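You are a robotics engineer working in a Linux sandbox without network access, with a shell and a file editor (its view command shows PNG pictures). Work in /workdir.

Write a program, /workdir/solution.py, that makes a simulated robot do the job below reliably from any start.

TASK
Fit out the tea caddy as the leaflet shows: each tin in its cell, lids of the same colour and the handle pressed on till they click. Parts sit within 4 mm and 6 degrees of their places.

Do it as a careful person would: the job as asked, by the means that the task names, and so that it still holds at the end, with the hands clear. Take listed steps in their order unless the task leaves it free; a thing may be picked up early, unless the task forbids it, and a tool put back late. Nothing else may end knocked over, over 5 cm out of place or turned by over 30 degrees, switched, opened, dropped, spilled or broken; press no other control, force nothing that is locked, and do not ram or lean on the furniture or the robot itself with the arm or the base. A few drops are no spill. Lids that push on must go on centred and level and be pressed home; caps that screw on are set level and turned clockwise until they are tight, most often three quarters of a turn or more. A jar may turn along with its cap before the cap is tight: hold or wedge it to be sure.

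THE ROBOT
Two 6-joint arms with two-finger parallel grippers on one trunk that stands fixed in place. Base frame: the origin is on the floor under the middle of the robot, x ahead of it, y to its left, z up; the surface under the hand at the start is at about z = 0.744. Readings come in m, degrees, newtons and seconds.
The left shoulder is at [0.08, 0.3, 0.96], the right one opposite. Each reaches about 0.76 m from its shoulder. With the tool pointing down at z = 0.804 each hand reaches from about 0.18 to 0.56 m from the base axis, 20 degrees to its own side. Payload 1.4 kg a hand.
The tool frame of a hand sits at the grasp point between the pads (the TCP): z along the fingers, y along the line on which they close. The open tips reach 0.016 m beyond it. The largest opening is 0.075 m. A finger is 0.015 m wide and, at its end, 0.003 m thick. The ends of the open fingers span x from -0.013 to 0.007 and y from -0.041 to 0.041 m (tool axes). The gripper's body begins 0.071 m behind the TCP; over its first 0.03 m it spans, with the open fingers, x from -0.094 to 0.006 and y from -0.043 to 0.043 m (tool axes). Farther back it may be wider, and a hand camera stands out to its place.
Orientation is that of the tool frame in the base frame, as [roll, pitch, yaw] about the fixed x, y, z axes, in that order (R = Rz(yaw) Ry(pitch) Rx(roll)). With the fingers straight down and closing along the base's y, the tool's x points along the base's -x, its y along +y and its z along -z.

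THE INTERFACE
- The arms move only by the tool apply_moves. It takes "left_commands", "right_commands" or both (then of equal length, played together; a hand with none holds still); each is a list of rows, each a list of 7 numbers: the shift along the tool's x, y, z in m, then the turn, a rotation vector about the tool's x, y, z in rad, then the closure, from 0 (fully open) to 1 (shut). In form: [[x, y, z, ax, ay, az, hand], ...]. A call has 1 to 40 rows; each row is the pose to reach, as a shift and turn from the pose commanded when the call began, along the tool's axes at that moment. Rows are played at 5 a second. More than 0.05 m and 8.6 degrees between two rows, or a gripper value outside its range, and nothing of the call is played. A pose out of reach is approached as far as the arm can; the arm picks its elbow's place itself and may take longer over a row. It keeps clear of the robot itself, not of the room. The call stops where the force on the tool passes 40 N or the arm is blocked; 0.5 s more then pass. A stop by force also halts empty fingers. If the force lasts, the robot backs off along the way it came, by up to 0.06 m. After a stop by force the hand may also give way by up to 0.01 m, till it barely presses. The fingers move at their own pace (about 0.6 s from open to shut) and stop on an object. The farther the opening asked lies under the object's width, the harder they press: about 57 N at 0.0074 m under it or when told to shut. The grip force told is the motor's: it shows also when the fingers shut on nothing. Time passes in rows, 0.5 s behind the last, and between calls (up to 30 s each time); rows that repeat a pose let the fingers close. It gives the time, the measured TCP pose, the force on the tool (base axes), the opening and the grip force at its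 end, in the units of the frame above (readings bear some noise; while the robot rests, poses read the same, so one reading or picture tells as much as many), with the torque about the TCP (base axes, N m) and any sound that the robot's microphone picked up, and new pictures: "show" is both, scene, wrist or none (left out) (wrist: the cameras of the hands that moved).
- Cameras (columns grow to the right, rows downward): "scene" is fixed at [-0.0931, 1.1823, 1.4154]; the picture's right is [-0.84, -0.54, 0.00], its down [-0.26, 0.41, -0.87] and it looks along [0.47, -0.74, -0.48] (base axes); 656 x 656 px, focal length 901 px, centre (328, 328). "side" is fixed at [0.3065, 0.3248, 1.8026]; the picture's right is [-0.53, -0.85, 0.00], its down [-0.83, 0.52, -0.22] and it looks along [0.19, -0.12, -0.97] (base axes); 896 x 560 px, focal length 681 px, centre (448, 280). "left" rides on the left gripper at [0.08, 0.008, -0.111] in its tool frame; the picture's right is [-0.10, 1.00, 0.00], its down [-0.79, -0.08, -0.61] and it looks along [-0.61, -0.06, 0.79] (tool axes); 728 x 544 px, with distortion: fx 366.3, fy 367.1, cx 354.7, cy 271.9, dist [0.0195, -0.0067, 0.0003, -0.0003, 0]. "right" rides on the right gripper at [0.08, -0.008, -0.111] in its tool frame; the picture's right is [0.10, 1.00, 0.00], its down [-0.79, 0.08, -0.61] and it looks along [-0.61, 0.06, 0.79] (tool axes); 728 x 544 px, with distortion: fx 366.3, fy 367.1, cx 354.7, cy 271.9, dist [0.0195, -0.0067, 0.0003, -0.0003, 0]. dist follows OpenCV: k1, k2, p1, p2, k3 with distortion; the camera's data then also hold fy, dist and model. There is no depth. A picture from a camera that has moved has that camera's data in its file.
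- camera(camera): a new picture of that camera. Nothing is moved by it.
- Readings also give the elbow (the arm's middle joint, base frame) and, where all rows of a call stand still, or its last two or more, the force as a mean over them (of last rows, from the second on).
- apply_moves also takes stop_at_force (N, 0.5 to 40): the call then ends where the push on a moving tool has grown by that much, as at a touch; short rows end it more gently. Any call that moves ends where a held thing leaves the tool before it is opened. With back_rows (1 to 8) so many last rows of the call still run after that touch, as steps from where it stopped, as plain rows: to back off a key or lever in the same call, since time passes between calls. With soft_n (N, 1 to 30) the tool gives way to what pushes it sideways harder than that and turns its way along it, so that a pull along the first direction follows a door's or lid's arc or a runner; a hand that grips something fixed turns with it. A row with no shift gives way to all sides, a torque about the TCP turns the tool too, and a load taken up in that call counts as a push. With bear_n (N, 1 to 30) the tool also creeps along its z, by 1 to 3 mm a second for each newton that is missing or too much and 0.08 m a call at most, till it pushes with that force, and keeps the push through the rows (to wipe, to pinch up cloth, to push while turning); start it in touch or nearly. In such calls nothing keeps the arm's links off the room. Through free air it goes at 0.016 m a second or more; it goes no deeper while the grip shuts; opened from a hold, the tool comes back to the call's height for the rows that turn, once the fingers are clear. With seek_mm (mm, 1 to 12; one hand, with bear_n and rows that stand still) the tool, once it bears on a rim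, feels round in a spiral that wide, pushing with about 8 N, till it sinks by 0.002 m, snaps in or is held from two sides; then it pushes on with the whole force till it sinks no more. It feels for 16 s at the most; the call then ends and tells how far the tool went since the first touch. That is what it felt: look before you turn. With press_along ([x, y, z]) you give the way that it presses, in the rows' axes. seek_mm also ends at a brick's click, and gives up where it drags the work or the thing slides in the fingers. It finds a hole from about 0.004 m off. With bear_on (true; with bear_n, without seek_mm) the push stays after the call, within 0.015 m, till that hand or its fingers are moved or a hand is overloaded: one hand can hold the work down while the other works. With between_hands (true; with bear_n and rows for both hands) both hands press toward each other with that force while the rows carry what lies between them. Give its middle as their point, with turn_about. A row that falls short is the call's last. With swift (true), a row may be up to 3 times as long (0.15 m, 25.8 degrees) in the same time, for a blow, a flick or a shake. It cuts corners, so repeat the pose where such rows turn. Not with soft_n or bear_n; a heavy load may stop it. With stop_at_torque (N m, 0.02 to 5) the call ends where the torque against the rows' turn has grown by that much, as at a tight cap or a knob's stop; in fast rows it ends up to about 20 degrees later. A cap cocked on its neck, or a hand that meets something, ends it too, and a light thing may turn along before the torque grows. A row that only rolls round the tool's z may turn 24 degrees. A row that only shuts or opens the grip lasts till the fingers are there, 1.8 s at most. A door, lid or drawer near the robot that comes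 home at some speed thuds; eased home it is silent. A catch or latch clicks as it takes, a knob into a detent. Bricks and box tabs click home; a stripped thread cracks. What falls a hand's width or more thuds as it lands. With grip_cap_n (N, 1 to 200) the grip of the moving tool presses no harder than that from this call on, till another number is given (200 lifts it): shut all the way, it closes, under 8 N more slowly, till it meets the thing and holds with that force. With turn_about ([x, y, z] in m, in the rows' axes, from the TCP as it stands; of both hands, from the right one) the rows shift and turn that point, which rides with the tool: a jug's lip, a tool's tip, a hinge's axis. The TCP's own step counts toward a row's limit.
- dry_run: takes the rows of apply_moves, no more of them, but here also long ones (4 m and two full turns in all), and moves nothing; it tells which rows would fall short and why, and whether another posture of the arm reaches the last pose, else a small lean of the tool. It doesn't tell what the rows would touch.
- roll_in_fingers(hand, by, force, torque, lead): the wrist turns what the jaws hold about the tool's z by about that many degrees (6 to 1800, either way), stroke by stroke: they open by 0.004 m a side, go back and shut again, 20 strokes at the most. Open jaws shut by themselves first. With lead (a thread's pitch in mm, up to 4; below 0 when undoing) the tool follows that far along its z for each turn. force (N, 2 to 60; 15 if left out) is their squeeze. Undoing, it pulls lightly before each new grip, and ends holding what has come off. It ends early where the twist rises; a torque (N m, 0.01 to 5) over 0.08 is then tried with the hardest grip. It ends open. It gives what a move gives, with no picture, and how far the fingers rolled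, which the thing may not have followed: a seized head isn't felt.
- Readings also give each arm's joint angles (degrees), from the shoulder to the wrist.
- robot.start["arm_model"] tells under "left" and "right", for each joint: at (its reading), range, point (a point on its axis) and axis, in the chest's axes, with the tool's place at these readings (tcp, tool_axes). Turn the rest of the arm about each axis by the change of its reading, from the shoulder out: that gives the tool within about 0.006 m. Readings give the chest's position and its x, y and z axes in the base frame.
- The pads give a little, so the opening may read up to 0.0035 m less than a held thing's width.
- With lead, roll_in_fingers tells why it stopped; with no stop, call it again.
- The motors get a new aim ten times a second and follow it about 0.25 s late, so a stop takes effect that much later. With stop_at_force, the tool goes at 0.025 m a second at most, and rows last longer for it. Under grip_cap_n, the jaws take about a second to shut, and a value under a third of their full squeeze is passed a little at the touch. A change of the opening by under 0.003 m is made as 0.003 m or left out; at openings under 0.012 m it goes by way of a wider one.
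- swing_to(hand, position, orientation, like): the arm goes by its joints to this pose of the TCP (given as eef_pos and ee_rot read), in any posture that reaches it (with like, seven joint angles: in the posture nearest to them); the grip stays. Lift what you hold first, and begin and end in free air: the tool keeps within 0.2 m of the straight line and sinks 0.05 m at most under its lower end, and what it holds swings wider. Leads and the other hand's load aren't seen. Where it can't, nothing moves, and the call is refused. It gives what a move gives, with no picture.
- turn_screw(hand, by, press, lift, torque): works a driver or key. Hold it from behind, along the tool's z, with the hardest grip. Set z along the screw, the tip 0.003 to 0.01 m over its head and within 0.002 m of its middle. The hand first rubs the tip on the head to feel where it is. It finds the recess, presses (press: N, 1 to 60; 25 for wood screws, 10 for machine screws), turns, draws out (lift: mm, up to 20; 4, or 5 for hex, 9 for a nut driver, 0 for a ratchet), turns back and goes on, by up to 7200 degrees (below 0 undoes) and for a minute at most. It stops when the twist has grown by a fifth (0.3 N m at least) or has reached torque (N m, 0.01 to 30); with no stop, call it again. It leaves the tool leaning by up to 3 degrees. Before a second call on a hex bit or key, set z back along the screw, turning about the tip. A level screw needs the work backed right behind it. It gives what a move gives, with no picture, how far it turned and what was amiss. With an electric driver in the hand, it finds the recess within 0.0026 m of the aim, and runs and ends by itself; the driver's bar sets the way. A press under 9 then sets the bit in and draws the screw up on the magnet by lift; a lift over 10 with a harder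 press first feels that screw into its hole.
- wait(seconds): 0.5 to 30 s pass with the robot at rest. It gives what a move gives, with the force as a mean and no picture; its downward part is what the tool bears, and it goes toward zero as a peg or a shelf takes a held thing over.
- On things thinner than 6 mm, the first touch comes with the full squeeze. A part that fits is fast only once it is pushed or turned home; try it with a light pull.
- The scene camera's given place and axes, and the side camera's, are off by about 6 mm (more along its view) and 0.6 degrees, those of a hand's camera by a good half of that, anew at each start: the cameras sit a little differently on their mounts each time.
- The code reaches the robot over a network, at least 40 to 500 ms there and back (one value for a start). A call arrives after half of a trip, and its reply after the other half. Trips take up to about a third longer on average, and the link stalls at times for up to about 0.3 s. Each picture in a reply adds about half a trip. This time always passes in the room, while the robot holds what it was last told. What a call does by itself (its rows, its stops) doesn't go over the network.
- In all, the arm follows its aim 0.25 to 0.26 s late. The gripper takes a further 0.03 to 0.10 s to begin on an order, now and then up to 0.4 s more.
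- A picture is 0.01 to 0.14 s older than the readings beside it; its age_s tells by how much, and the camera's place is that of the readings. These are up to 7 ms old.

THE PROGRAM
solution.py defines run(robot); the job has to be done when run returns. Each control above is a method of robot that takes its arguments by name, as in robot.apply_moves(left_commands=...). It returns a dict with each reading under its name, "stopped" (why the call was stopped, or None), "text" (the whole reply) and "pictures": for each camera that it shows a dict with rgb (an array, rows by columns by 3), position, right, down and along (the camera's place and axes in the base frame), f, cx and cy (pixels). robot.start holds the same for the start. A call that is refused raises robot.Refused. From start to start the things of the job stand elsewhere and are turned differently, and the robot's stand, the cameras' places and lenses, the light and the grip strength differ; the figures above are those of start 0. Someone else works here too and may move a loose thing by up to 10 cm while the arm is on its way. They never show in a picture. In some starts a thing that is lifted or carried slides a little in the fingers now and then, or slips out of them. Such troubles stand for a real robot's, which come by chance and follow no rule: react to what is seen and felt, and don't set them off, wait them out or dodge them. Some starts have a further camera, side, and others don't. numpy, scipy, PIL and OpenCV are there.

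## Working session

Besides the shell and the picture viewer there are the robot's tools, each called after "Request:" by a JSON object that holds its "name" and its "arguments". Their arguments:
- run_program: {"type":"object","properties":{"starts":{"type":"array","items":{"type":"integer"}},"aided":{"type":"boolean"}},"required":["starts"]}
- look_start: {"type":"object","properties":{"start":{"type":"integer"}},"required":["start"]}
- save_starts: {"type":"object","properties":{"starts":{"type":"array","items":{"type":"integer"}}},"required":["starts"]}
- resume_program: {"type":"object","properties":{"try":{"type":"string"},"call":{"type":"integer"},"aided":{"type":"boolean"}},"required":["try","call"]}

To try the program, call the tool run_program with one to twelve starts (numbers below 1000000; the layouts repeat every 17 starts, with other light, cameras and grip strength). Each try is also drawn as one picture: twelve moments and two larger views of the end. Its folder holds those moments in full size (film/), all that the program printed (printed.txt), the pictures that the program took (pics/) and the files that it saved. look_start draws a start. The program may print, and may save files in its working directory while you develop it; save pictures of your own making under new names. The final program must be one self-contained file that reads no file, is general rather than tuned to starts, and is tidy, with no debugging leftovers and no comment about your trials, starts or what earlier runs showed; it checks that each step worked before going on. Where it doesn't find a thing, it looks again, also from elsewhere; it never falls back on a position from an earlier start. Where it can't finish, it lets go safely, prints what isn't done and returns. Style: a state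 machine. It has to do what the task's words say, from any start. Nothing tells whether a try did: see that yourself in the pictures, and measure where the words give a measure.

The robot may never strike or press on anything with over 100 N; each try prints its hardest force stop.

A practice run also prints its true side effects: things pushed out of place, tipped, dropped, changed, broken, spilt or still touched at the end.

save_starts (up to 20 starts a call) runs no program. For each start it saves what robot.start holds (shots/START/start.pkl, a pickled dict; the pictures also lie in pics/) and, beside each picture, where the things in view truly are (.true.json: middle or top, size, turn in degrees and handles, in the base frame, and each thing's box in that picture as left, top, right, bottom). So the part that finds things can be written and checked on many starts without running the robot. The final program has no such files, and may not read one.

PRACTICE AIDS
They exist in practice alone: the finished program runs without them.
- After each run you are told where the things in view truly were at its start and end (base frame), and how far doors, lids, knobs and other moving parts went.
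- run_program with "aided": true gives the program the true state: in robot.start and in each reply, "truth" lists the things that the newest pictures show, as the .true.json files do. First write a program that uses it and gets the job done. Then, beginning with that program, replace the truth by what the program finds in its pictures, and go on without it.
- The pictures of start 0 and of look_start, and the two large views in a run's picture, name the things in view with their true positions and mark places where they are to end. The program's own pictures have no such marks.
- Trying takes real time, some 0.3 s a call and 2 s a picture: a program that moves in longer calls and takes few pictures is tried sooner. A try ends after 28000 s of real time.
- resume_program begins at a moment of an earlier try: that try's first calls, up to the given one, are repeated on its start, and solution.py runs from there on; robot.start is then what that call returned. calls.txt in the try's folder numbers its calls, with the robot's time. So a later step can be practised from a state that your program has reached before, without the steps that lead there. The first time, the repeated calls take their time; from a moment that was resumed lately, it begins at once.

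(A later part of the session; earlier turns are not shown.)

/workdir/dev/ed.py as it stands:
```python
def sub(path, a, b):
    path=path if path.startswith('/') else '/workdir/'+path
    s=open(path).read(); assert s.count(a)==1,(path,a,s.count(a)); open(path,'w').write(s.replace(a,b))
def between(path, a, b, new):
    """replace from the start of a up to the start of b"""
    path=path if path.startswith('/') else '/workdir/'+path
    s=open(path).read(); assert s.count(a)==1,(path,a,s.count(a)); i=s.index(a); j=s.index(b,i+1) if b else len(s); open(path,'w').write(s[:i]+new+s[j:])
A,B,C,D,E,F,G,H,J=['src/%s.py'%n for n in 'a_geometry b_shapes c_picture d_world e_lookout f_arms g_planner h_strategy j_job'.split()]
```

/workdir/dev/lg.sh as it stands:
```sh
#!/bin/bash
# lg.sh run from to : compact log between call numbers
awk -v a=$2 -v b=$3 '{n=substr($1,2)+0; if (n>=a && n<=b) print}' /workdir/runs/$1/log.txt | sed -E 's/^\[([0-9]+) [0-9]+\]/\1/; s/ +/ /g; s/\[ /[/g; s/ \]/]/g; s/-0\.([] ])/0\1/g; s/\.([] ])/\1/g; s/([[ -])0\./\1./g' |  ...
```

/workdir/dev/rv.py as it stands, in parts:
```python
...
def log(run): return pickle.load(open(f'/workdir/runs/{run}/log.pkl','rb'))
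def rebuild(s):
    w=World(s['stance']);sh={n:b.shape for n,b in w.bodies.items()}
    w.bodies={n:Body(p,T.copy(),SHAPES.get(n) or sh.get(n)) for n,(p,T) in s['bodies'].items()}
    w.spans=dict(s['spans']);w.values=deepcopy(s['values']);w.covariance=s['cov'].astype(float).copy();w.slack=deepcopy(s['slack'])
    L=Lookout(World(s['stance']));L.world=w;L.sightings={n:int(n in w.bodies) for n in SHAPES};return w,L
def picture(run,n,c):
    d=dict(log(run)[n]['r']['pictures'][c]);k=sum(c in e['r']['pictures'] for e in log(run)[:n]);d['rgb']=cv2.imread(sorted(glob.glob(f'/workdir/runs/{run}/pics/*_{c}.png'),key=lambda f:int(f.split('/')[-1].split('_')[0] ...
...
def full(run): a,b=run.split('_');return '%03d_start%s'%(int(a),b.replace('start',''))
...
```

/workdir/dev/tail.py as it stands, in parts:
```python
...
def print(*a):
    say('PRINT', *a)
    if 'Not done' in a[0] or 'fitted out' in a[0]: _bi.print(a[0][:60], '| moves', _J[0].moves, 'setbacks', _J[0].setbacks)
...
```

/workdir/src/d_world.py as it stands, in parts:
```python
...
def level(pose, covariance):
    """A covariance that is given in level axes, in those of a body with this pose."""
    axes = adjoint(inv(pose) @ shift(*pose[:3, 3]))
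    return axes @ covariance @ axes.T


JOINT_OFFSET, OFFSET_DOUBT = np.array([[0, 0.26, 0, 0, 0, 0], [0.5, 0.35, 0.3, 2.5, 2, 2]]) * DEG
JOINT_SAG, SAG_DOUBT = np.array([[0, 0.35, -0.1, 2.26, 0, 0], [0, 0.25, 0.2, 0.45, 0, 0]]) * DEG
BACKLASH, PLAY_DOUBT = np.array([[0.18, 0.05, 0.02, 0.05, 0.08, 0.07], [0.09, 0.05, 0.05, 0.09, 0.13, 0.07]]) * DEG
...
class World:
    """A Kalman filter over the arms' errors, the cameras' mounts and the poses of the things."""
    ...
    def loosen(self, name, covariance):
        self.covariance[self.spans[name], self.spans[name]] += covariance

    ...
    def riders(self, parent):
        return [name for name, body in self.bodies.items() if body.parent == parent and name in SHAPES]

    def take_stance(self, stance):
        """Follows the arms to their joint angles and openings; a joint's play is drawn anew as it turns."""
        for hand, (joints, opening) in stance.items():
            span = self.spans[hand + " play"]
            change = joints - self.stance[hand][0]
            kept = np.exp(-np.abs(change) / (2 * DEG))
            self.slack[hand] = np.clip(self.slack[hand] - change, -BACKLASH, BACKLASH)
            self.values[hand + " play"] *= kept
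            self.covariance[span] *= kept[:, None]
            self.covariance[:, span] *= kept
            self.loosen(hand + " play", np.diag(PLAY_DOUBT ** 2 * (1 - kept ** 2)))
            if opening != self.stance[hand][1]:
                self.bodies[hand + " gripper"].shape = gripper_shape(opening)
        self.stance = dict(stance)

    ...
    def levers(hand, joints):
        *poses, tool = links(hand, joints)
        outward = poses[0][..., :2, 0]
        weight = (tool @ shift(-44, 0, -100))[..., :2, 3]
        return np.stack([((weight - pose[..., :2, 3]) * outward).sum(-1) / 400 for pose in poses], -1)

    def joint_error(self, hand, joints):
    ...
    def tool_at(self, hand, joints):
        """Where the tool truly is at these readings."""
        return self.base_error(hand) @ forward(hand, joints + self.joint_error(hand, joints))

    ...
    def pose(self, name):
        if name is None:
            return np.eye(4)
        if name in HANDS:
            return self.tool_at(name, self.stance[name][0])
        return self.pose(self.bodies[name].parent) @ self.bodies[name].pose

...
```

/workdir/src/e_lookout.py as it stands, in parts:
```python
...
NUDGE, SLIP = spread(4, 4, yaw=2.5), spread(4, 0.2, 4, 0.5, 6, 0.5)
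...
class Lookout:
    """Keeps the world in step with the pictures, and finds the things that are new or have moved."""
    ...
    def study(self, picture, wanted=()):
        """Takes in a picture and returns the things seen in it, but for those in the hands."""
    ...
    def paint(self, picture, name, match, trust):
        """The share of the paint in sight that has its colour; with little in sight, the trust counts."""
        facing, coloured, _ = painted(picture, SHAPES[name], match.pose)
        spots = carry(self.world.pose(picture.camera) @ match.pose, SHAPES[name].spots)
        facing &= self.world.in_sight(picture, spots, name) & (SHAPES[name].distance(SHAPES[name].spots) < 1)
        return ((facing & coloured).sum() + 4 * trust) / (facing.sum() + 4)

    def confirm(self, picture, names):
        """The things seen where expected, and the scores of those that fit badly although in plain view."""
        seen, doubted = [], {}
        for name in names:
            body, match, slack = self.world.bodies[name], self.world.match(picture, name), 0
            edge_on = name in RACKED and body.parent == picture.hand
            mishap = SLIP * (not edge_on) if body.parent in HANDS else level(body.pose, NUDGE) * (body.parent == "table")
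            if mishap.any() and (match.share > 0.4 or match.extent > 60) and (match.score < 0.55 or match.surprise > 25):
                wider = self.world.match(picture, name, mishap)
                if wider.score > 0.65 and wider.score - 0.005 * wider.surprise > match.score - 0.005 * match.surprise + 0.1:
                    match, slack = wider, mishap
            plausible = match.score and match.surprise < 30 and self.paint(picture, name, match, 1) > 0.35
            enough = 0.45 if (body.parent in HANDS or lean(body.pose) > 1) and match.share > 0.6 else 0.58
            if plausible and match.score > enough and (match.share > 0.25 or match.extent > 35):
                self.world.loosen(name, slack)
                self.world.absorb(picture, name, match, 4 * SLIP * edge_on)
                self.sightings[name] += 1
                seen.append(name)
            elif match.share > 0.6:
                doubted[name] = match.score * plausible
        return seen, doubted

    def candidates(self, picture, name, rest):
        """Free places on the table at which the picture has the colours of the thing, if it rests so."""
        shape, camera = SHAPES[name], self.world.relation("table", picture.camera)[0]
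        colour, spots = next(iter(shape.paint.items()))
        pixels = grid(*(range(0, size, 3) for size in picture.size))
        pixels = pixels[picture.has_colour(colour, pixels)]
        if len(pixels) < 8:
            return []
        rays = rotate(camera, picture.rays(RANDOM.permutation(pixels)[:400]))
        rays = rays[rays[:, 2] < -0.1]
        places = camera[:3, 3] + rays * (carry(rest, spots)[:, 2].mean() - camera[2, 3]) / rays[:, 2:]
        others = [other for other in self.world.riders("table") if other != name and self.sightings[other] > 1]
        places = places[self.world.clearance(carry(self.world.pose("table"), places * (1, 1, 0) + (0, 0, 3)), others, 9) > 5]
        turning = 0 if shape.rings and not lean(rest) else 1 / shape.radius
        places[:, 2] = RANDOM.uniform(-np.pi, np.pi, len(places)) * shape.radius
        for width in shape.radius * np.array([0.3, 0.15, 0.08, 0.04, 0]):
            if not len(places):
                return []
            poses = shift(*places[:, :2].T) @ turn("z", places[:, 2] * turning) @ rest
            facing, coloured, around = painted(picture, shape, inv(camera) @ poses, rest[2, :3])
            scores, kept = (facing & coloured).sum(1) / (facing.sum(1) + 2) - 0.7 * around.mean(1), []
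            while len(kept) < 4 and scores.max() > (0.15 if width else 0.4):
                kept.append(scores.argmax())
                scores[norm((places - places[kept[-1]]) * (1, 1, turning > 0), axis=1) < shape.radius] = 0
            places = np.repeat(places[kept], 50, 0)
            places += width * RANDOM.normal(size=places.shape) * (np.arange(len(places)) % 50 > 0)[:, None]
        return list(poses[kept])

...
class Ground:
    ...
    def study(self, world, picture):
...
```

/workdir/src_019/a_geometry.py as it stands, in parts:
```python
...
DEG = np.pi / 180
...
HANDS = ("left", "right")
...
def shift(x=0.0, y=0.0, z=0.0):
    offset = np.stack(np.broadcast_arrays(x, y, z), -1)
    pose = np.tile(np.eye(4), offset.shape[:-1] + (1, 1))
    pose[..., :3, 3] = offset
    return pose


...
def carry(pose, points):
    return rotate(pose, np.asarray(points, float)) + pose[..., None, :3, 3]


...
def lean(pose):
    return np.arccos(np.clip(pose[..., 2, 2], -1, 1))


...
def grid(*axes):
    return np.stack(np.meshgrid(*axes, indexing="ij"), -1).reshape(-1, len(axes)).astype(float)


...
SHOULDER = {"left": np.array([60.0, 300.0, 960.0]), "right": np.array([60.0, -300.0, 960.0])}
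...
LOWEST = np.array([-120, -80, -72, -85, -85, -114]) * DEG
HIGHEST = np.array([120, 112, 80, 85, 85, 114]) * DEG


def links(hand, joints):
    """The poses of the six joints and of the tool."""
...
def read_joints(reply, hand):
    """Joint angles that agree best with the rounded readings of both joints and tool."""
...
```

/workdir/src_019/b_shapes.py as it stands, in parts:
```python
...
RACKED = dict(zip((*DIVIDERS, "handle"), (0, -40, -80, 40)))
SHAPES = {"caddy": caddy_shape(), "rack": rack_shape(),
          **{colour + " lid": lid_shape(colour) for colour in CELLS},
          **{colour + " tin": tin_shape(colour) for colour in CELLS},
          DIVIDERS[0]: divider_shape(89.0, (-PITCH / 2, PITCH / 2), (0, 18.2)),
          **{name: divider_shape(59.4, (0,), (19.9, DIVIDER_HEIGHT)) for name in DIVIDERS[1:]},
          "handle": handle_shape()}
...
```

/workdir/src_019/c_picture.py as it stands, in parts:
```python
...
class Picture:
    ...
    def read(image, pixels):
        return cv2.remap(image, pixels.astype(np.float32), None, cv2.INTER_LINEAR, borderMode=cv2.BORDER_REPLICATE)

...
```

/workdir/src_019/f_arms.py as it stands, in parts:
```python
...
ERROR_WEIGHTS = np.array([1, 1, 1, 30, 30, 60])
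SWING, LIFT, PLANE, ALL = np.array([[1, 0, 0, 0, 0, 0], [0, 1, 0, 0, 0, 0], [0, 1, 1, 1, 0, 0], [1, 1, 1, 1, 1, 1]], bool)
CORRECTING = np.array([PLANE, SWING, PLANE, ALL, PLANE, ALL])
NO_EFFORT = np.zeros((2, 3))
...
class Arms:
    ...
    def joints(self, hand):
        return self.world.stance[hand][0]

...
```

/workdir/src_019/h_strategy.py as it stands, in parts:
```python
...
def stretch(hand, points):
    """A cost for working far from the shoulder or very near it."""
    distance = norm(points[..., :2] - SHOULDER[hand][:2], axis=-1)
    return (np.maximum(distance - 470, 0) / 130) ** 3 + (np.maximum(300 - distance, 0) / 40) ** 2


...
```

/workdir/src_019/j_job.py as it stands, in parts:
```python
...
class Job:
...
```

View /workdir/v/a.png

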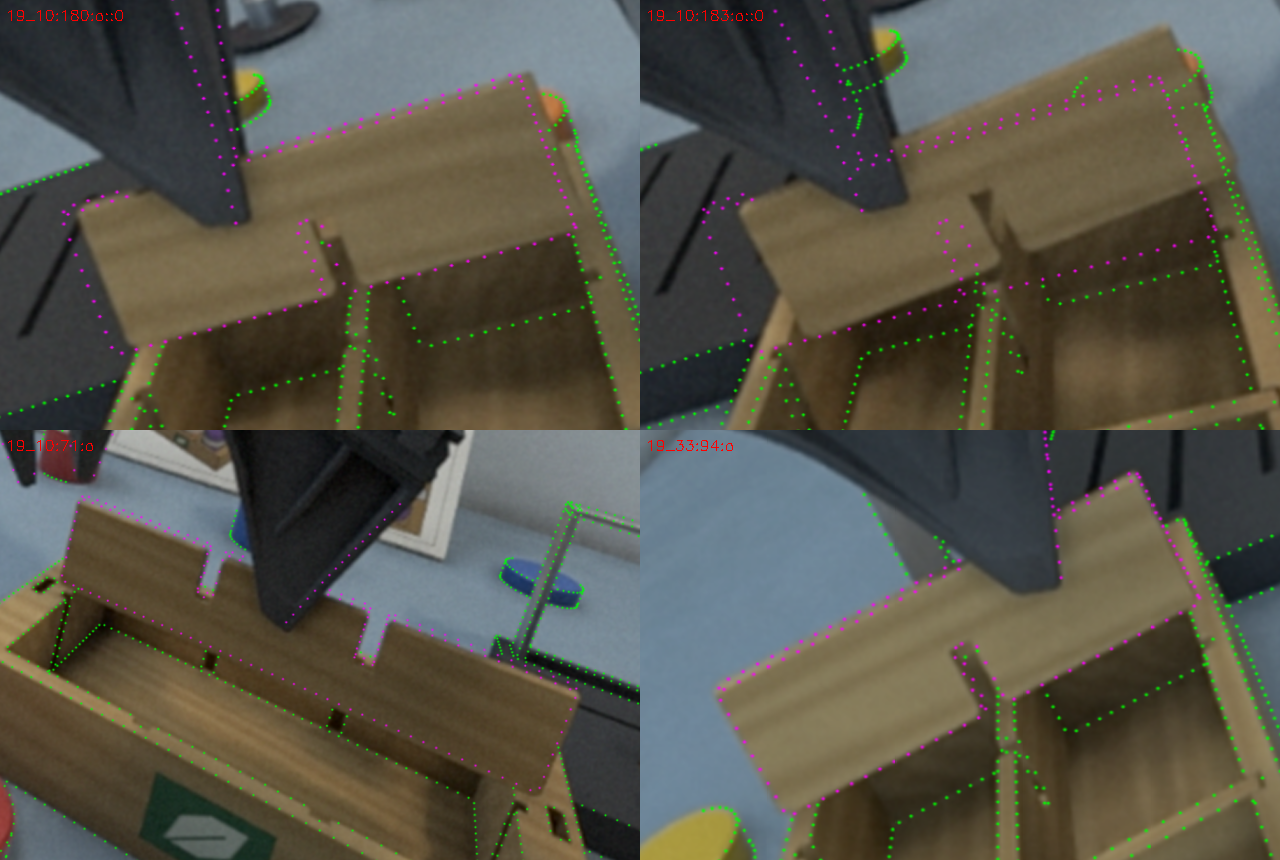

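```bash
cd /workdir && export OMP_NUM_THREADS=1 && cat > dev/tr.py <<'E'
"""tr.py run n ... : trace the absorbs of a logged look"""
import sys; sys.path.insert(0,'/workdir/dev')
from rv import *
np.set_printoptions(precision=1)
run=full(sys.argv[1]);Lg=log(run)
for n in map(int,sys.argv[2:]):
    e=next(e for e in Lg[n:] if 'world' in e);w,L=rebuild(e['world']);J=Job.__new__(Job);J.world,J.lookout,J.lenses=w,L,{}
    hs=sorted([h for h in HANDS if h in e['r']['pictures']],key=lambda h:len(w.riders(h)));pics=[picture(run,e['n'],h) for h in hs];out=[]
    m0,a0=World.match,World.absorb
    def match(s,p,name,slack=0):
        m=m0(s,p,name,slack)
        if s is w and m.score: out.append(' %s:%s%s %.0f/%.0f'%(p.camera[0],''.join(x[:2] for x in name.split()),'+'*bool(np.any(slack)),100*m.score,m.surprise))
        return m
    def absorb(s,p,name,m,*k):
        if s is w: out.append('*')
        a0(s,p,name,m,*k)
    World.match,World.absorb=match,absorb;J.study(pics);World.match,World.absorb=m0,a0
    print(e['n'],[(w.stance[h][0]/DEG).round() for h in hs],''.join(out),'| play',[w.values[h+' play']/DEG for h in hs])
E
python dev/tr.py 19_10 172 180 183 188 | sed -E 's/ +/ /g; s/\[ /[/g; s/\.([], ])/\1/g; s/array//g'; dev/lg.sh 019_start10 176 188 120;  python - <<'E'
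import sys; sys.path.insert(0,'/workdir/dev')
from rv import *
Lg=log('019_start10')
for n in range(178,189): e=Lg[n];q=read_joints(e['r'],'right');print(n,(q/DEG).round(1),((e['cmd']['right']-q)/DEG).round(1),[t['centre'] for t in e['r']['truth'] if 'short' in t['name'] and t['centre'][2]>.78])
E
```

```text
173 [([25, 38, -5, 42, -6, -52])] r:rigr 82/1* r:ca 79/5* r:ra 98/4* r:grli 82/1* r:orli 92/2* r:blti 82/10* r:seshdi 95/1* r:ha 54/4 | play [([-0 , 0 , -0.1, -0.1, -0.2, -0.1])]
180 [([-4, 9, 28, 33, 47, 84]), ([41, 56, -38, 61, 8, 57])] l:legr 63/0 l:ca 67/1* l:ra 80/0* l:yeli 49/0 l:yeli+ 52/0 l:blli 84/2* l:orli 62/0* l:lodi 73/1* l:fishdi 95/0* l:ha 68/1* r:rigr 92/0* r:ca 85/51 r:ca+ 85/2* r:ra 86/56 r:ra+ 88/2* r:grli 29/4 r:grli+ 80/2* r:reti 84/12* r:lodi 77/1* r:fishdi 80/0* r:ha 52/0 l:seshdi 64/4* r:seshdi 68/33 | play [([0 , -0 , 0 , -0 , -0.1, 0.1]), ([-0.1, 0 , 0.1, 0.3, -0 , -0 ])]
183 [([-4, 9, 28, 33, 47, 84]), ([39, 67, -58, 73, 3, 55])] l:legr 72/0* l:ca 65/40 l:ca+ 68/0* l:ra 75/20* l:yeli 33/0 l:yeli+ 34/0 l:blli 84/1* l:orli 43/0 l:orli+ 45/0 l:lodi 73/1* l:fishdi 95/3* l:ha 67/15* r:rigr 88/0* r:ca 20/14 r:ca+ 80/31 r:ra 38/6 r:ra+ 86/22* r:grli 15/0 r:grli+ 79/7* r:reti 50/12 r:reti+ 86/16* r:lodi 42/29 r:fishdi 55/6 r:ha 57/4 l:seshdi 54/55 l:seshdi+ 56/10 r:seshdi 96/2* | play [([0.1, -0 , 0 , -0 , -0.1, 0.1]), ([0 , 0.1, 0.1, 0.2, -0.1, 0.1])]
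188 [([-4, 9, 28, 33, 47, 84]), ([40, 64, -52, 70, 4, 56])] l:legr 64/0 l:ca 64/0* l:ra 56/39 l:ra+ 76/7* l:yeli 28/0 l:yeli+ 30/0 l:blli 84/0* l:orli 33/0 l:lodi 74/0* l:fishdi 96/1* l:ha 68/1* r:rigr 84/0* r:ca 23/15 r:ca+ 82/15* r:ra 78/100 r:ra+ 90/6* r:grli 79/14* r:reti 86/4* r:lodi 80/1* r:fishdi 83/0* r:ha 57/5 l:seshdi 35/29 l:seshdi+ 62/10 r:seshdi 92/1* | play [([0 , -0 , 0 , -0 , -0.1, 0.1]), ([-0 , 0.1, 0.1, 0.1, -0 , -0 ])]
176 fingers .00 3.90 56.70
176 LIFT
177 go [-.9 -.2 .7 0 0 -.1] 
177 CARRY
180 look lr ca ra seSD 10 [-.8 -2.2 38.1 -1.5 -3.3 51.4] lean [-6.4 -.7]
180 ENTER
181 settle 1 3 [-.2 .4 .9 2.5 .2 -.1]
182 settle 1 .30 [-1.7 0 -3.2 0 .2 .2]
183 look lr ca ra seSD 9 [2.3 .6 39.9 2.3 .6 37.1] lean [1.3 -.1]
187 settle 4 .30 [-1.3 .3 -3.2 .1 .2 -.1]
188 look lr ca ra seSD 9 [-4.9 -4.5 39.6 -5 -5.1 38.7] lean [.4 0]
178 [ 41.3  56.4 -38.5  61.    8.1  57.4] [ 0.2  1.4  0.7 -0.8  0.8  0.6] [[0.419, 0.035, 0.816]]
179 [ 41.3  56.4 -38.4  60.8   8.1  57.4] [ 0.2  1.4  0.7 -0.6  0.8  0.6] [[0.419, 0.035, 0.816]]
180 [ 41.2  56.2 -38.5  60.9   8.1  57.3] [ 0.1 -0.3  0.  -0.1  0.   0. ] [[0.419, 0.035, 0.816]]
181 [ 40.9  68.4 -61.7  76.6   8.1  56.8] [ 0.3  1.8 -1.8  1.2 -0.   0.6] [[0.415, 0.032, 0.816]]
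182 [ 39.3  67.5 -58.   73.3   3.1  55.3] [ 0.4  1.6 -1.6  1.1  0.9  0.6] [[0.416, 0.035, 0.811]]
183 [ 39.3  67.4 -58.   73.3   3.1  55.3] [ 0.  -0.3 -0.3  0.2  0.  -0. ] [[0.416, 0.035, 0.811]]
184 [ 40.   63.7 -52.4  69.9   4.3  55.9] [ 0.4  1.6 -0.9  0.9  0.9  0.7] [[0.417, 0.037, 0.818]]
185 [ 39.8  64.2 -52.   70.3   4.2  55.9] [ 0.1  1.2 -0.8  0.5  0.1 -0. ] [[0.414, 0.034, 0.812]]
186 [ 39.7  63.9 -51.9  70.1   4.2  55.9] [ 0.1  1.4 -0.8  0.5 -0.  -0. ] [[0.415, 0.035, 0.814]]
187 [ 39.8  64.  -51.7  70.    4.2  55.9] [-0.   1.2 -0.9  0.6 -0.  -0.1] [[0.414, 0.035, 0.812]]
188 [ 39.8  63.9 -51.7  69.9   4.3  55.9] [-0.1 -0.4  0.  -0.  -0.1 -0.1] [[0.414, 0.035, 0.812]]
```

```bash
cd /workdir && export OMP_NUM_THREADS=1 && cat > /tmp/a.py <<'E'
import sys; sys.path.insert(0,'/workdir/dev')
from rv import *
import matplotlib; matplotlib.use('Agg'); import matplotlib.pyplot as plt
runs=sorted(glob.glob('runs/019_*')); fig,ax=plt.subplots(3,4,figsize=(14,8),sharex=True,sharey=True); D={}
for r,a in zip(runs,ax.ravel()):
    Lg=log(r[5:]); rows=[]
    w,_=rebuild(next(e for e in Lg[300:] if 'world' in e)['world'])
    for h in HANDS: w.values[h+' play']*=0; w.slack[h]*=0
    for i,e in enumerate(Lg):
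        if e['by'] not in('travel','settle','go') or 'parents' not in e: continue
        for name,h in e['parents'].items():
            if h in HANDS and name in SHAPES and name!='handle':
                f=next((f for f in Lg[i:] if 'world' in f),None)
                if not f or 'parents' not in f or f['parents'][name]!=h or (e['by']=='go' and Lg[i-2]['parents'][name]==h): continue
                q=read_joints(e['r'],h); mid=carry(w.tool_at(h,q)@inv(f['poses'][h])@f['poses'][name],[SHAPES[name].middle])[0]
                t=[np.array(t['centre'])*1e3 for t in e['r'].get('truth') or [] if name.split()[-1] in t['name'] and norm(np.array(t['centre'])*1e3-mid)<28]
                if t:
                    t=min(t,key=lambda t:norm(t-mid)); b=lambda p:np.arctan2(*(p-SHOULDER[h])[1::-1]); rows.append((h=='right',*q/DEG,(b(t)-b(mid))/DEG,e['n']))
    R=D[r]=np.array(rows)
    for k,m in((0,'x'),(1,'o')): S=R[R[:,0]==k]; a.scatter(S[:,3],S[:,7],c=S[:,1],cmap='jet',vmin=-45,vmax=60,marker=m,s=14)
    a.set_title(r[9:]); a.grid()
pickle.dump(D,open('/tmp/sw.pkl','wb')); plt.tight_layout(); plt.savefig('v/a.png',dpi=90)
E
python /tmp/a.py
```

```text
Traceback (most recent call last):
  File "/tmp/a.py", line 3, in <module>
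    import matplotlib; matplotlib.use('Agg'); import matplotlib.pyplot as plt
    ^^^^^^^^^^^^^^^^^
ModuleNotFoundError: No module named 'matplotlib'
```

View /workdir/v/a.png

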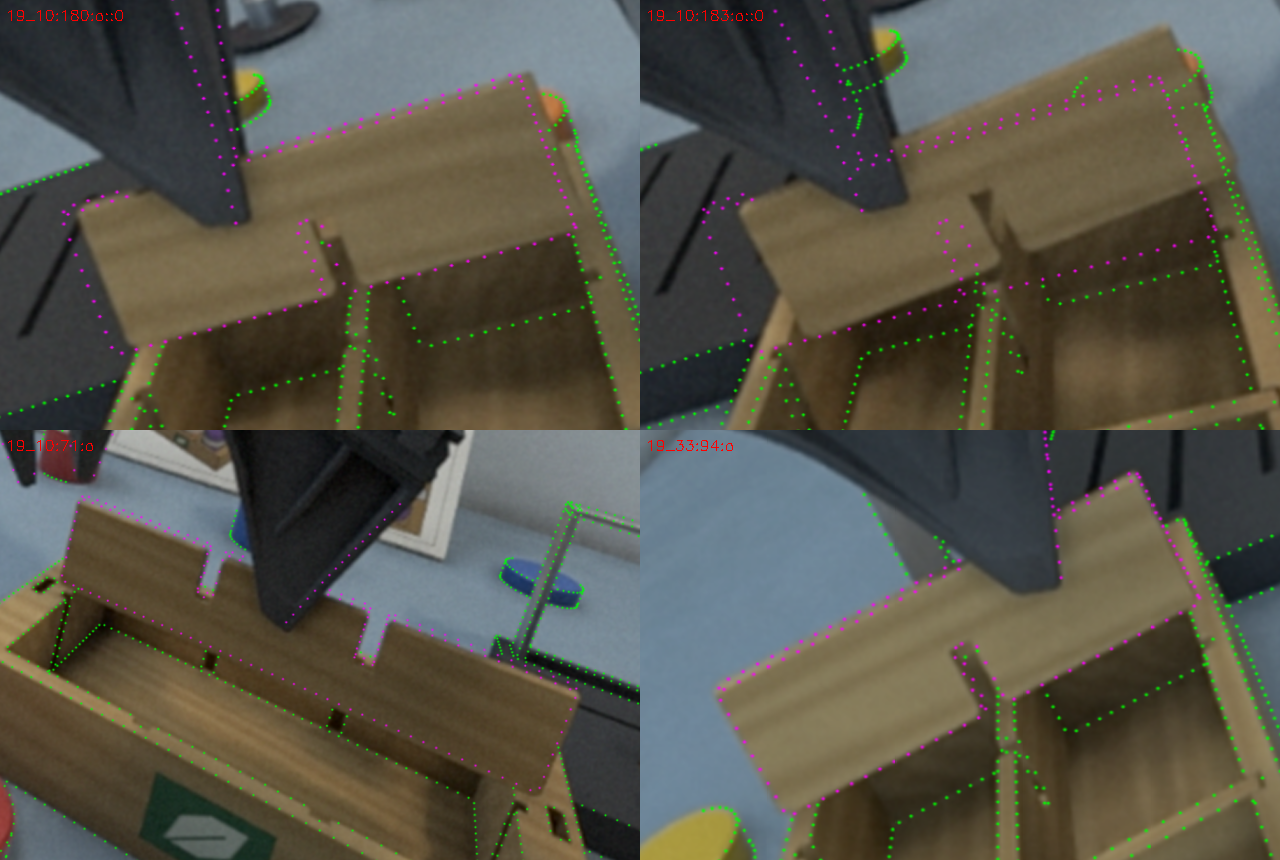

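```bash
cd /workdir && export OMP_NUM_THREADS=1 && python - <<'E'
s=open('/tmp/a.py').read()
s=s.replace("import matplotlib; matplotlib.use('Agg'); import matplotlib.pyplot as plt\n","").replace(" fig,ax=plt.subplots(3,4,figsize=(14,8),sharex=True,sharey=True);","").replace("for r,a in zip(runs,ax.ravel()):","for r in runs:")
s=s[:s.index("    for k,m in(")]+'''    for k in (0,1):
        S=R[R[:,0]==k]
        if len(S)>5:
            m=np.median(S[S[:,3]>-30,7]); print(r[9:],'lr'[k],' '.join('%5.2f'%(np.median(S[(S[:,3]>=a)&(S[:,3]<b),7])-m) if ((S[:,3]>=a)&(S[:,3]<b)).any() else '  -  ' for a,b in zip((-75,-60,-52,-44,-36,-20,0,20),(-60,-52,-44,-36,-20,0,20,80))))
pickle.dump(D,open('/tmp/sw.pkl','wb'))
'''
open('/tmp/a.py','w').write(s)
E
python /tmp/a.py 2>/dev/null
```

```text
start10 r  0.48  0.66 -0.16 -0.03 -0.03  0.04  0.02   -  
start13 l   -     -    0.46  0.11  0.00 -0.03 -0.12  0.15
start13 r   -    0.25 -0.38 -0.36 -0.37  0.04  0.00 -0.11
start14 l   -     -    0.04  0.19  0.00  0.11  0.02 -0.08
start14 r   -   -0.04 -0.11  0.10  0.01 -0.00  0.21  0.52
start15 l  0.63   -    0.26  0.20  0.09 -0.01  0.06 -0.05
start2 l -0.15   -    0.07  0.10 -0.12   -    0.00   -  
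start2 r   -     -   -0.12 -0.01  0.04 -0.02  0.12   -  
start23 l   -     -    0.16  0.00 -0.15  0.11   -   -0.17
start23 r  0.11 -0.01 -0.06 -0.10 -0.17 -0.00  0.00 -0.00
start29 l   -     -     -    0.10  0.10  0.02 -0.03 -0.01
start29 r   -     -   -0.08 -0.07 -0.03  0.13   -    0.42
start30 l   -     -   -0.31 -0.16  0.03 -0.05  0.05  0.30
start30 r   -    0.09 -0.02 -0.03 -0.11  0.04  0.29 -0.05
start33 l  0.44  0.21  0.45  0.16  0.24  0.00 -0.00   -  
start33 r   -   -0.03 -0.11 -0.03 -0.09   -   -0.00  0.02
start5 l  0.09   -   -0.09  0.11  0.05 -0.05  0.16  0.01
start5 r   -     -   -0.09 -0.15 -0.07  0.06 -0.14   -  
start6 l   -     -    0.22  0.10  0.01 -0.11  0.41   -  
start6 r   -    0.36   -   -0.08  0.01 -0.06  0.26  0.22
start7 l   -     -    0.10 -0.26 -0.13  0.04 -0.09 -0.04
start7 r -0.13 -0.13 -0.19 -0.34 -0.12 -0.00  0.04 -0.11
```

```bash
cd /workdir && export OMP_NUM_THREADS=1 && python - <<'E'
import sys; sys.path.insert(0,'dev')
from ed import *
sub(D,"[0, 0.25, 0.2, 0.45, 0, 0]]) * DEG","[0.6, 0.25, 0.2, 0.45, 0, 0]]) * DEG")
sub(D,'''        *poses, tool = links(hand, joints)
        outward = poses[0][..., :2, 0]
        weight = (tool @ shift(-44, 0, -100))[..., :2, 3]
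        return np.stack([((weight - pose[..., :2, 3]) * outward).sum(-1) / 400 for pose in poses], -1)
''','''        """What each joint's error grows with: the hand's leverage or, for the first, the stretch of the arm."""
        swing, *poses, tool = links(hand, joints)
        weight = (tool @ shift(-44, 0, -100))[..., :2, 3]
        return np.stack([np.maximum(-joints[..., 2] / DEG - 35, 0) / 30,
                         *(((weight - pose[..., :2, 3]) * swing[..., :2, 0]).sum(-1) / 400 for pose in poses)], -1)
''')
sub(D,'''            kept = np.exp(-np.abs(change) / (2 * DEG))
''','''            stretch = self.levers(hand, np.array([joints, self.stance[hand][0]]))[:, 0]
            kept = np.exp(-np.abs(change) / (2 * DEG) - SWING * np.ptp(stretch))
''')
sub(D,"np.diag(PLAY_DOUBT ** 2 * (1 - kept ** 2))","np.diag((PLAY_DOUBT * (1 + 2 * SWING * stretch[0])) ** 2 * (1 - kept ** 2))")
line='''SWING, LIFT, PLANE, ALL = np.array([[1, 0, 0, 0, 0, 0], [0, 1, 0, 0, 0, 0], [0, 1, 1, 1, 0, 0], [1, 1, 1, 1, 1, 1]], bool)
'''
sub(F,line,"")
sub(A,"HIGHEST = np.array([120, 112, 80, 85, 85, 114]) * DEG\n","HIGHEST = np.array([120, 112, 80, 85, 85, 114]) * DEG\n"+line)
between(E,"    def confirm(self","    def candidates(",'''    def confirm(self, picture, names):
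        """The things seen where expected, and the scores of those that fit badly although in plain view."""
        world, seen, doubted = self.world, [], {}
        for name in names:
            body, match, moved = world.bodies[name], world.match(picture, name), False
            held, edge_on = body.parent in HANDS, name in RACKED and body.parent == picture.hand
            mishap = SLIP * (not edge_on) if held else level(body.pose, NUDGE) * (body.parent == "table")
            if mishap.any() and (match.share > 0.4 or match.extent > 60) and (match.score < 0.55 or match.surprise > 25):
                wider = world.match(picture, name, mishap)
                gain = wider.score - match.score - 0.005 * (wider.surprise - match.surprise)
                if gain > 0.1 and wider.score > (0.55 if held else 0.65):
                    match, moved = wider, True
            plausible = match.score and match.surprise < 30 and (held or self.paint(picture, name, match, 1) > 0.35)
            enough = 0.45 if (held or lean(body.pose) > 1) and match.share > 0.6 else 0.58
            if plausible and match.score > enough and (match.share > 0.25 or match.extent > 35):
                if moved:
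                    world.loosen(name, mishap)
                    for hand in {picture.hand, body.parent} & set(HANDS):
                        world.loosen(hand + " play", np.diag((3 * PLAY_DOUBT) ** 2))
                world.absorb(picture, name, match, 4 * SLIP * edge_on)
                self.sightings[name] += 1
                seen.append(name)
            elif match.share > 0.6:
                doubted[name] = match.score * plausible
        return seen, doubted

''')
sub('dev/rv.py',"    L=Lookout(World(s['stance']))","    for h in HANDS: k=w.spans[h+' sag'].start; w.covariance[k,k]=w.covariance[k,k] or SAG_DOUBT[0]**2\n    L=Lookout(World(s['stance']))")
E
python dev/replay.py all 19 6; python dev/replay.py 19_10:180:6 19_14:264:6
```

```text
10@180 sec n6 max [0.5 9.5 1.7 0.8] mean [-0.1 -3.3  1.   0.1] score 0.65
15@108 sec n6 max [1.  0.9 0.7 0.5] mean [ 0.1 -0.6 -0.1 -0.2] score 0.55
23@46 lon n6 max [0.6 0.8 1.2 0.8] mean [-0.3  0.5 -0.7  0.2] score 0.54
33@94 sec n6 max [0.7 0.6 0.5 0.7] mean [0.5 0.2 0.3 0.1] score 0.53
7@139 fir n6 max [1.  2.4 3.7 0.7] mean [-0.5  0.8  0.2  0. ] score 0.74
37 rms [0.44, 0.97, 0.59, 0.59]
180 [-0.5 -0.5  1.4  0.8] ['0.64/0.88/9', '0.92/0.50/33', '0.65/0.90/1']
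183 [-4.2 -0.   2.7  0. ] ['0.48/0.90/50', '0.74/0.50/32', '0.64/0.90/2']
188 [-0.4 -2.9  4.7  0.7] ['0.67/0.89/4', '0.91/0.50/16', '0.65/0.88/1']
193 [ 2.  -3.3  4.7  0.4] ['0.52/0.88/15', '0.71/0.47/13', '0.62/0.88/1']
203 [ 0.3 -2.1  4.3  0.6] ['0.50/0.88/10', '0.70/0.48/21', '0.59/0.88/2']
205 [-0.3 -1.8  5.2  0.5] ['0.56/0.88/3', '0.79/0.54/23', '0.57/0.88/0']
10@180 sec n6 max [4.2 3.3 5.2 0.8] mean [-0.5 -1.8  3.8  0.5] score 0.57
264 [ 0.  -0.5  0.3  0.3] ['0.77/0.90/2', '0.67/0.56/7', '0.77/0.90/2']
274 [ 0.1 -0.4  0.2  0.1] ['0.78/0.90/2', '0.61/0.56/2', '0.78/0.90/1']
277 [ 0.3 -0.8  0.   0.1] ['0.78/0.90/2', '0.54/0.56/4', '0.79/0.90/1']
279 [-0.1 -0.2  0.2  0.3] ['0.81/0.90/3', '0.57/0.56/6', '0.81/0.90/1']
281 [ 0.4 -0.   0.2  0.1] ['0.83/0.86/1', '0.46/0.57/2', '0.82/0.87/1']
283 [ 0.4  0.   0.  -0.5] ['0.75/0.81/5', '0.61/0.53/5', '0.75/0.87/1']
2 rms [1.36, 1.54, 2.88, 0.46]
```

```bash
cd /workdir && wc -l src/*.py && cat src/f_arms.py
```

```text
   190 src/a_geometry.py
   191 src/b_shapes.py
   112 src/c_picture.py
   279 src/d_world.py
   216 src/e_lookout.py
   212 src/f_arms.py
   155 src/g_planner.py
   377 src/h_strategy.py
   417 src/j_job.py
  2149 total


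# ---------------------------------------------------------------- moving the arms

FRICTION, FRICTION_PER_LEVER = np.array([[0.41, 0.1, 0.5, 0.72, 0.95, 0.76], [0, 1.35, 0.8, 2.5, 0, 0]]) * DEG
STIFFNESS = np.array([80, 80, 80, 10, 10, 10]) * 1000.0
WIDE_OPEN = 75.0
ROW_SHIFT, ROW_TURN, ROWS = 42.0, 7.5 * DEG, 40
LEAST_TURN = 0.02 * DEG
LEAST_STEP, RUN_UP = np.array([[0.08, 0.3, 0.6, 0.3, 0.3, 0.3], [0.7, 2, -1, 1, 1.2, 1.2]]) * DEG
ERROR_WEIGHTS = np.array([1, 1, 1, 30, 30, 60])
CORRECTING = np.array([PLANE, SWING, PLANE, ALL, PLANE, ALL])
NO_EFFORT = np.zeros((2, 3))


class Setback(Exception):
    """A step didn't go as planned."""


class OutOfReach(Setback):
    pass


def between(*postures):
    """A dense path through the postures."""
    legs = [np.linspace(a, b, 2 + int(np.abs(b - a).max() / (1.5 * DEG)))[1:] for a, b in zip(postures, postures[1:])]
    return np.vstack([postures[0], *legs])


def row_lengths(hand, path):
    """Each step's length, as a share of the longest row."""
    tools = forward(hand, path)
    steps = to_vector(inv(tools[:-1]) @ tools[1:])
    return np.max([norm(steps[:, :3], axis=1) / ROW_SHIFT, norm(steps[:, 3:], axis=1) / ROW_TURN,
                   np.abs(np.diff(path, axis=0)).max(1) / (1.5 * ROW_TURN)], 0) + 1e-9


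def paced(hand, path, speed):
    """Rows along a dense path that start and end gently."""
    along = np.r_[0, np.cumsum(row_lengths(hand, path))] / speed
    count = int(along[-1]) + 3
    pace = np.minimum(np.minimum(np.arange(1, count + 1), np.arange(count, 0, -1)), 3)
    return np.array([np.interp(np.cumsum(pace) / pace.sum() * along[-1], along, angles) for angles in path.T]).T


def ramp(hand, start, end):
    """As few rows as lead from one command to another."""
    return np.linspace(start, end, 2 + int(row_lengths(hand, np.array([start, end]))[0]))[1:]


class Arms:
    """Drives the soft joints, leading each by as much as its friction and its work hold it back."""

    def __init__(self, robot):
        self.robot, self.reply = robot, robot.start
        self.world = World(self.read_stance())
        self.command = {hand: self.joints(hand) for hand in HANDS}
        self.closure = dict.fromkeys(HANDS, 0.0)
        self.bias = {hand: np.zeros(6) for hand in HANDS}
        self.extra_friction = {hand: np.zeros(6) for hand in HANDS}
        self.clicks = 0

    def read_stance(self):
        return {hand: (read_joints(self.reply, hand), round(self.reply[hand + "_width"] * 1000, 1)) for hand in HANDS}

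    def joints(self, hand):
        return self.world.stance[hand][0]

    def opening(self, hand):
        return self.world.stance[hand][1]

    def note(self, reply):
        self.reply = reply
        self.clicks += reply["text"].count("snap") + reply["text"].count("click")
        self.world.take_stance(self.read_stance())

    def play(self, commands, hold=0, **options):
        """Sends rows of commanded joint angles and holds the last."""
        count = max(map(len, commands.values())) + hold
        for first in range(0, count, ROWS):
            rows, ends = {}, {}
            for hand, path in commands.items():
                part = np.array(path)[np.minimum(np.arange(first, min(first + ROWS, count)), len(path) - 1)]
                part = np.clip(part, LOWEST - 2.5 * DEG, HIGHEST + 2.5 * DEG)
                steps = to_vector(inv(forward(hand, self.command[hand])) @ forward(hand, part))
                rows[hand + "_commands"] = [[*step[:3] / 1000, *step[3:], self.closure[hand]] for step in steps]
                ends[hand] = part[-1]
            self.note(self.robot.apply_moves(**{key: np.array(value).tolist() for key, value in rows.items()}, **options))
            self.command.update(ends)
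            stop = self.reply["stopped"]
            if stop:
                for hand in commands:
                    self.regain(hand)
                raise Setback(stop)

    def regain(self, hand):
        """After a stop, commands the pose that the hand has got to."""
        self.command[hand] = self.joints(hand)
        with suppress(self.robot.Refused):
            self.note(self.robot.swing_to(hand=hand, position=list(self.reply[hand + "_eef_pos"]),
                                          orientation=list(self.reply[hand + "_ee_rot"]),
                                          like=list(self.reply[hand + "_joint angles"])))

    def pictures(self, hands, show):
        self.play({hand: ramp(hand, self.command[hand], self.led(hand, self.joints(hand), 0)) for hand in hands}, show=show)
        return [Picture(name, self.reply["pictures"][name]) for name in (*hands, *FIXED_CAMERAS) if name in self.reply["pictures"]]

    def strain(self, hand, joints, effort):
        """How far the joints give under an effort: a point of the tool and the force that it exerts."""
        return torques(hand, joints + self.world.joint_error(hand, joints), *effort) / STIFFNESS

    def led(self, hand, joints, side, effort=NO_EFFORT):
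        """The command that brings each joint to its angle, turning to the given side."""
        friction = FRICTION + self.extra_friction[hand] + FRICTION_PER_LEVER * np.abs(World.levers(hand, joints))
        return joints + self.bias[hand] + side * friction + self.strain(hand, joints, effort)

    def follow(self, paths, speed=1.0, learning=0.0, effort=NO_EFFORT):
        """Moves along dense paths of joint readings; in free air, the lag that is left tunes the lead."""
        commands, sides, slacks = {}, {}, dict(self.world.slack)
        for hand, path in paths.items():
            side = [np.zeros(6)]
            for step in np.diff(path, axis=0):
                side.append(np.clip(side[-1] + step / LEAST_TURN, -1, 1))
                slacks[hand] = np.clip(slacks[hand] - step, -BACKLASH, BACKLASH)
            led = self.led(hand, path, np.array([side[1], *side[1:]]), effort)
            commands[hand] = np.vstack([ramp(hand, self.command[hand], led[0]), paced(hand, led, speed)])
            sides[hand] = np.trunc(side[-1])
        self.play(commands, hold=1)
        for hand, path in paths.items():
            turned_back = np.ptp(path, axis=0) > np.abs(path[-1] - path[0]) + BACKLASH
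            self.world.slack[hand] = np.where(turned_back, slacks[hand], self.world.slack[hand])
            lag = learning / 2 * np.clip(path[-1] - self.joints(hand), -0.6 * DEG, 0.6 * DEG)
            self.bias[hand] += lag * np.abs(sides[hand])
            self.extra_friction[hand] += lag * sides[hand]

    def slopes(self, hand):
        """How each joint's turn moves the load, or else the tool: outward, sideways, up, and about those axes."""
        joints = self.joints(hand)
        place = self.world.pose((self.world.riders(hand) + [hand])[0])[:3, 3]
        frame = inv(shift(*place) @ turn("z", joints[0])) @ self.world.pose(hand)
        return ERROR_WEIGHTS[:, None] * adjoint(frame) @ jacobian(hand, joints)

    def shared_out(self, hand, steps, moving):
        """The steps of the moving joints alone that do most nearly the same."""
        slopes = self.slopes(hand)
        return steps @ (np.linalg.pinv(slopes * moving) @ slopes).T * moving

    def joints_for(self, hand, tools):
        joints = self.world.joints_for(hand, tools)
        if leeway(joints).min() < min(-2.5 * DEG, leeway(self.joints(hand)) - DEG):
            raise OutOfReach("a joint is at its limit")
        return joints

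    def go(self, hand, tool, speed=0.3, **options):
        """Goes straight to a pose. A joint whose step would be lost in its friction stands still."""
        start, joints = self.world.pose(hand), self.joints(hand)
        motion = to_vector(inv(start) @ tool)
        shares = np.linspace(0, 1, 2 + int(norm(motion[:3]) / 6))[:, None]
        path = self.joints_for(hand, start @ to_pose(shares * motion))
        steps = self.shared_out(hand, path - path[0], np.abs(path - path[0]).max(0) > LEAST_STEP)
        self.follow({hand: joints + steps + shares * self.lost_motion(hand, steps[-1] - steps[-2])}, speed, **options)

    def lost_motion(self, hand, step):
        """How far the readings turn, on such a step, before the joints follow."""
        return (step != 0) * self.world.slack[hand] + np.sign(step) * BACKLASH

    def rise(self, hand, height):
        try:
            self.go(hand, shift(z=height) @ self.world.pose(hand), 0.25, learning=0.5 * (height > 15))
        except OutOfReach:
            self.dip(hand, -height)

    def dip(self, hand, depth):
        """Lowers the hand with the shoulder alone, which adds no error of the other joints."""
        joints = self.joints(hand)
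        self.follow({hand: between(joints, joints - LIFT * depth / self.slopes(hand)[2, 1])}, 0.1)

    def settle(self, hand, tool, tolerance, above=0.0):
        """Gets to a pose in free air, or to where a dip leads to it, and tells whether that took a move.

        The joints that are off back away and come in again, always from the same side, so that they lag alike.
        """
        for attempt in range(9):
            joints, slopes = self.joints(hand), self.slopes(hand)
            step = self.joints_for(hand, tool) - joints + LIFT * above / slopes[2, 1]
            error = slopes @ step
            error -= slopes[:, 1] / slopes[2, 1] * np.clip(error[2], -above / 3, above / 3)
            moving = CORRECTING[np.abs(error) > tolerance * (1 + attempt / 8)].any(0)
            if not moving.any():
                break
            goal = joints + self.shared_out(hand, step, moving) + self.lost_motion(hand, moving * RUN_UP)
            self.follow({hand: between(joints, goal - moving * RUN_UP, goal)}, 0.2, 1 / min(1.4 + attempt, 3.5))
        return attempt > 0

    def push(self, hand, point, *forces):
        """Exerts one force after the other with a point of the tool."""
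        rows, joints = [self.command[hand]], self.joints(hand)
        for force in forces:
            side = np.clip(self.strain(hand, joints, (point, force)) / (0.5 * DEG), -1, 1)
            rows += list(ramp(hand, rows[-1], self.led(hand, joints, side, (point, force))))
        self.play({hand: rows[1:]}, hold=2)

    def relax(self, hand):
        self.push(hand, *NO_EFFORT)

    def set_opening(self, hand, opening):
        """Takes effect with the hand's next rows."""
        self.closure[hand] = float(np.clip(1 - opening / WIDE_OPEN, 0, 1))

    def work_fingers(self, hand, opening):
        self.set_opening(hand, opening)
        self.play({hand: [self.command[hand]]}, hold=3)
```

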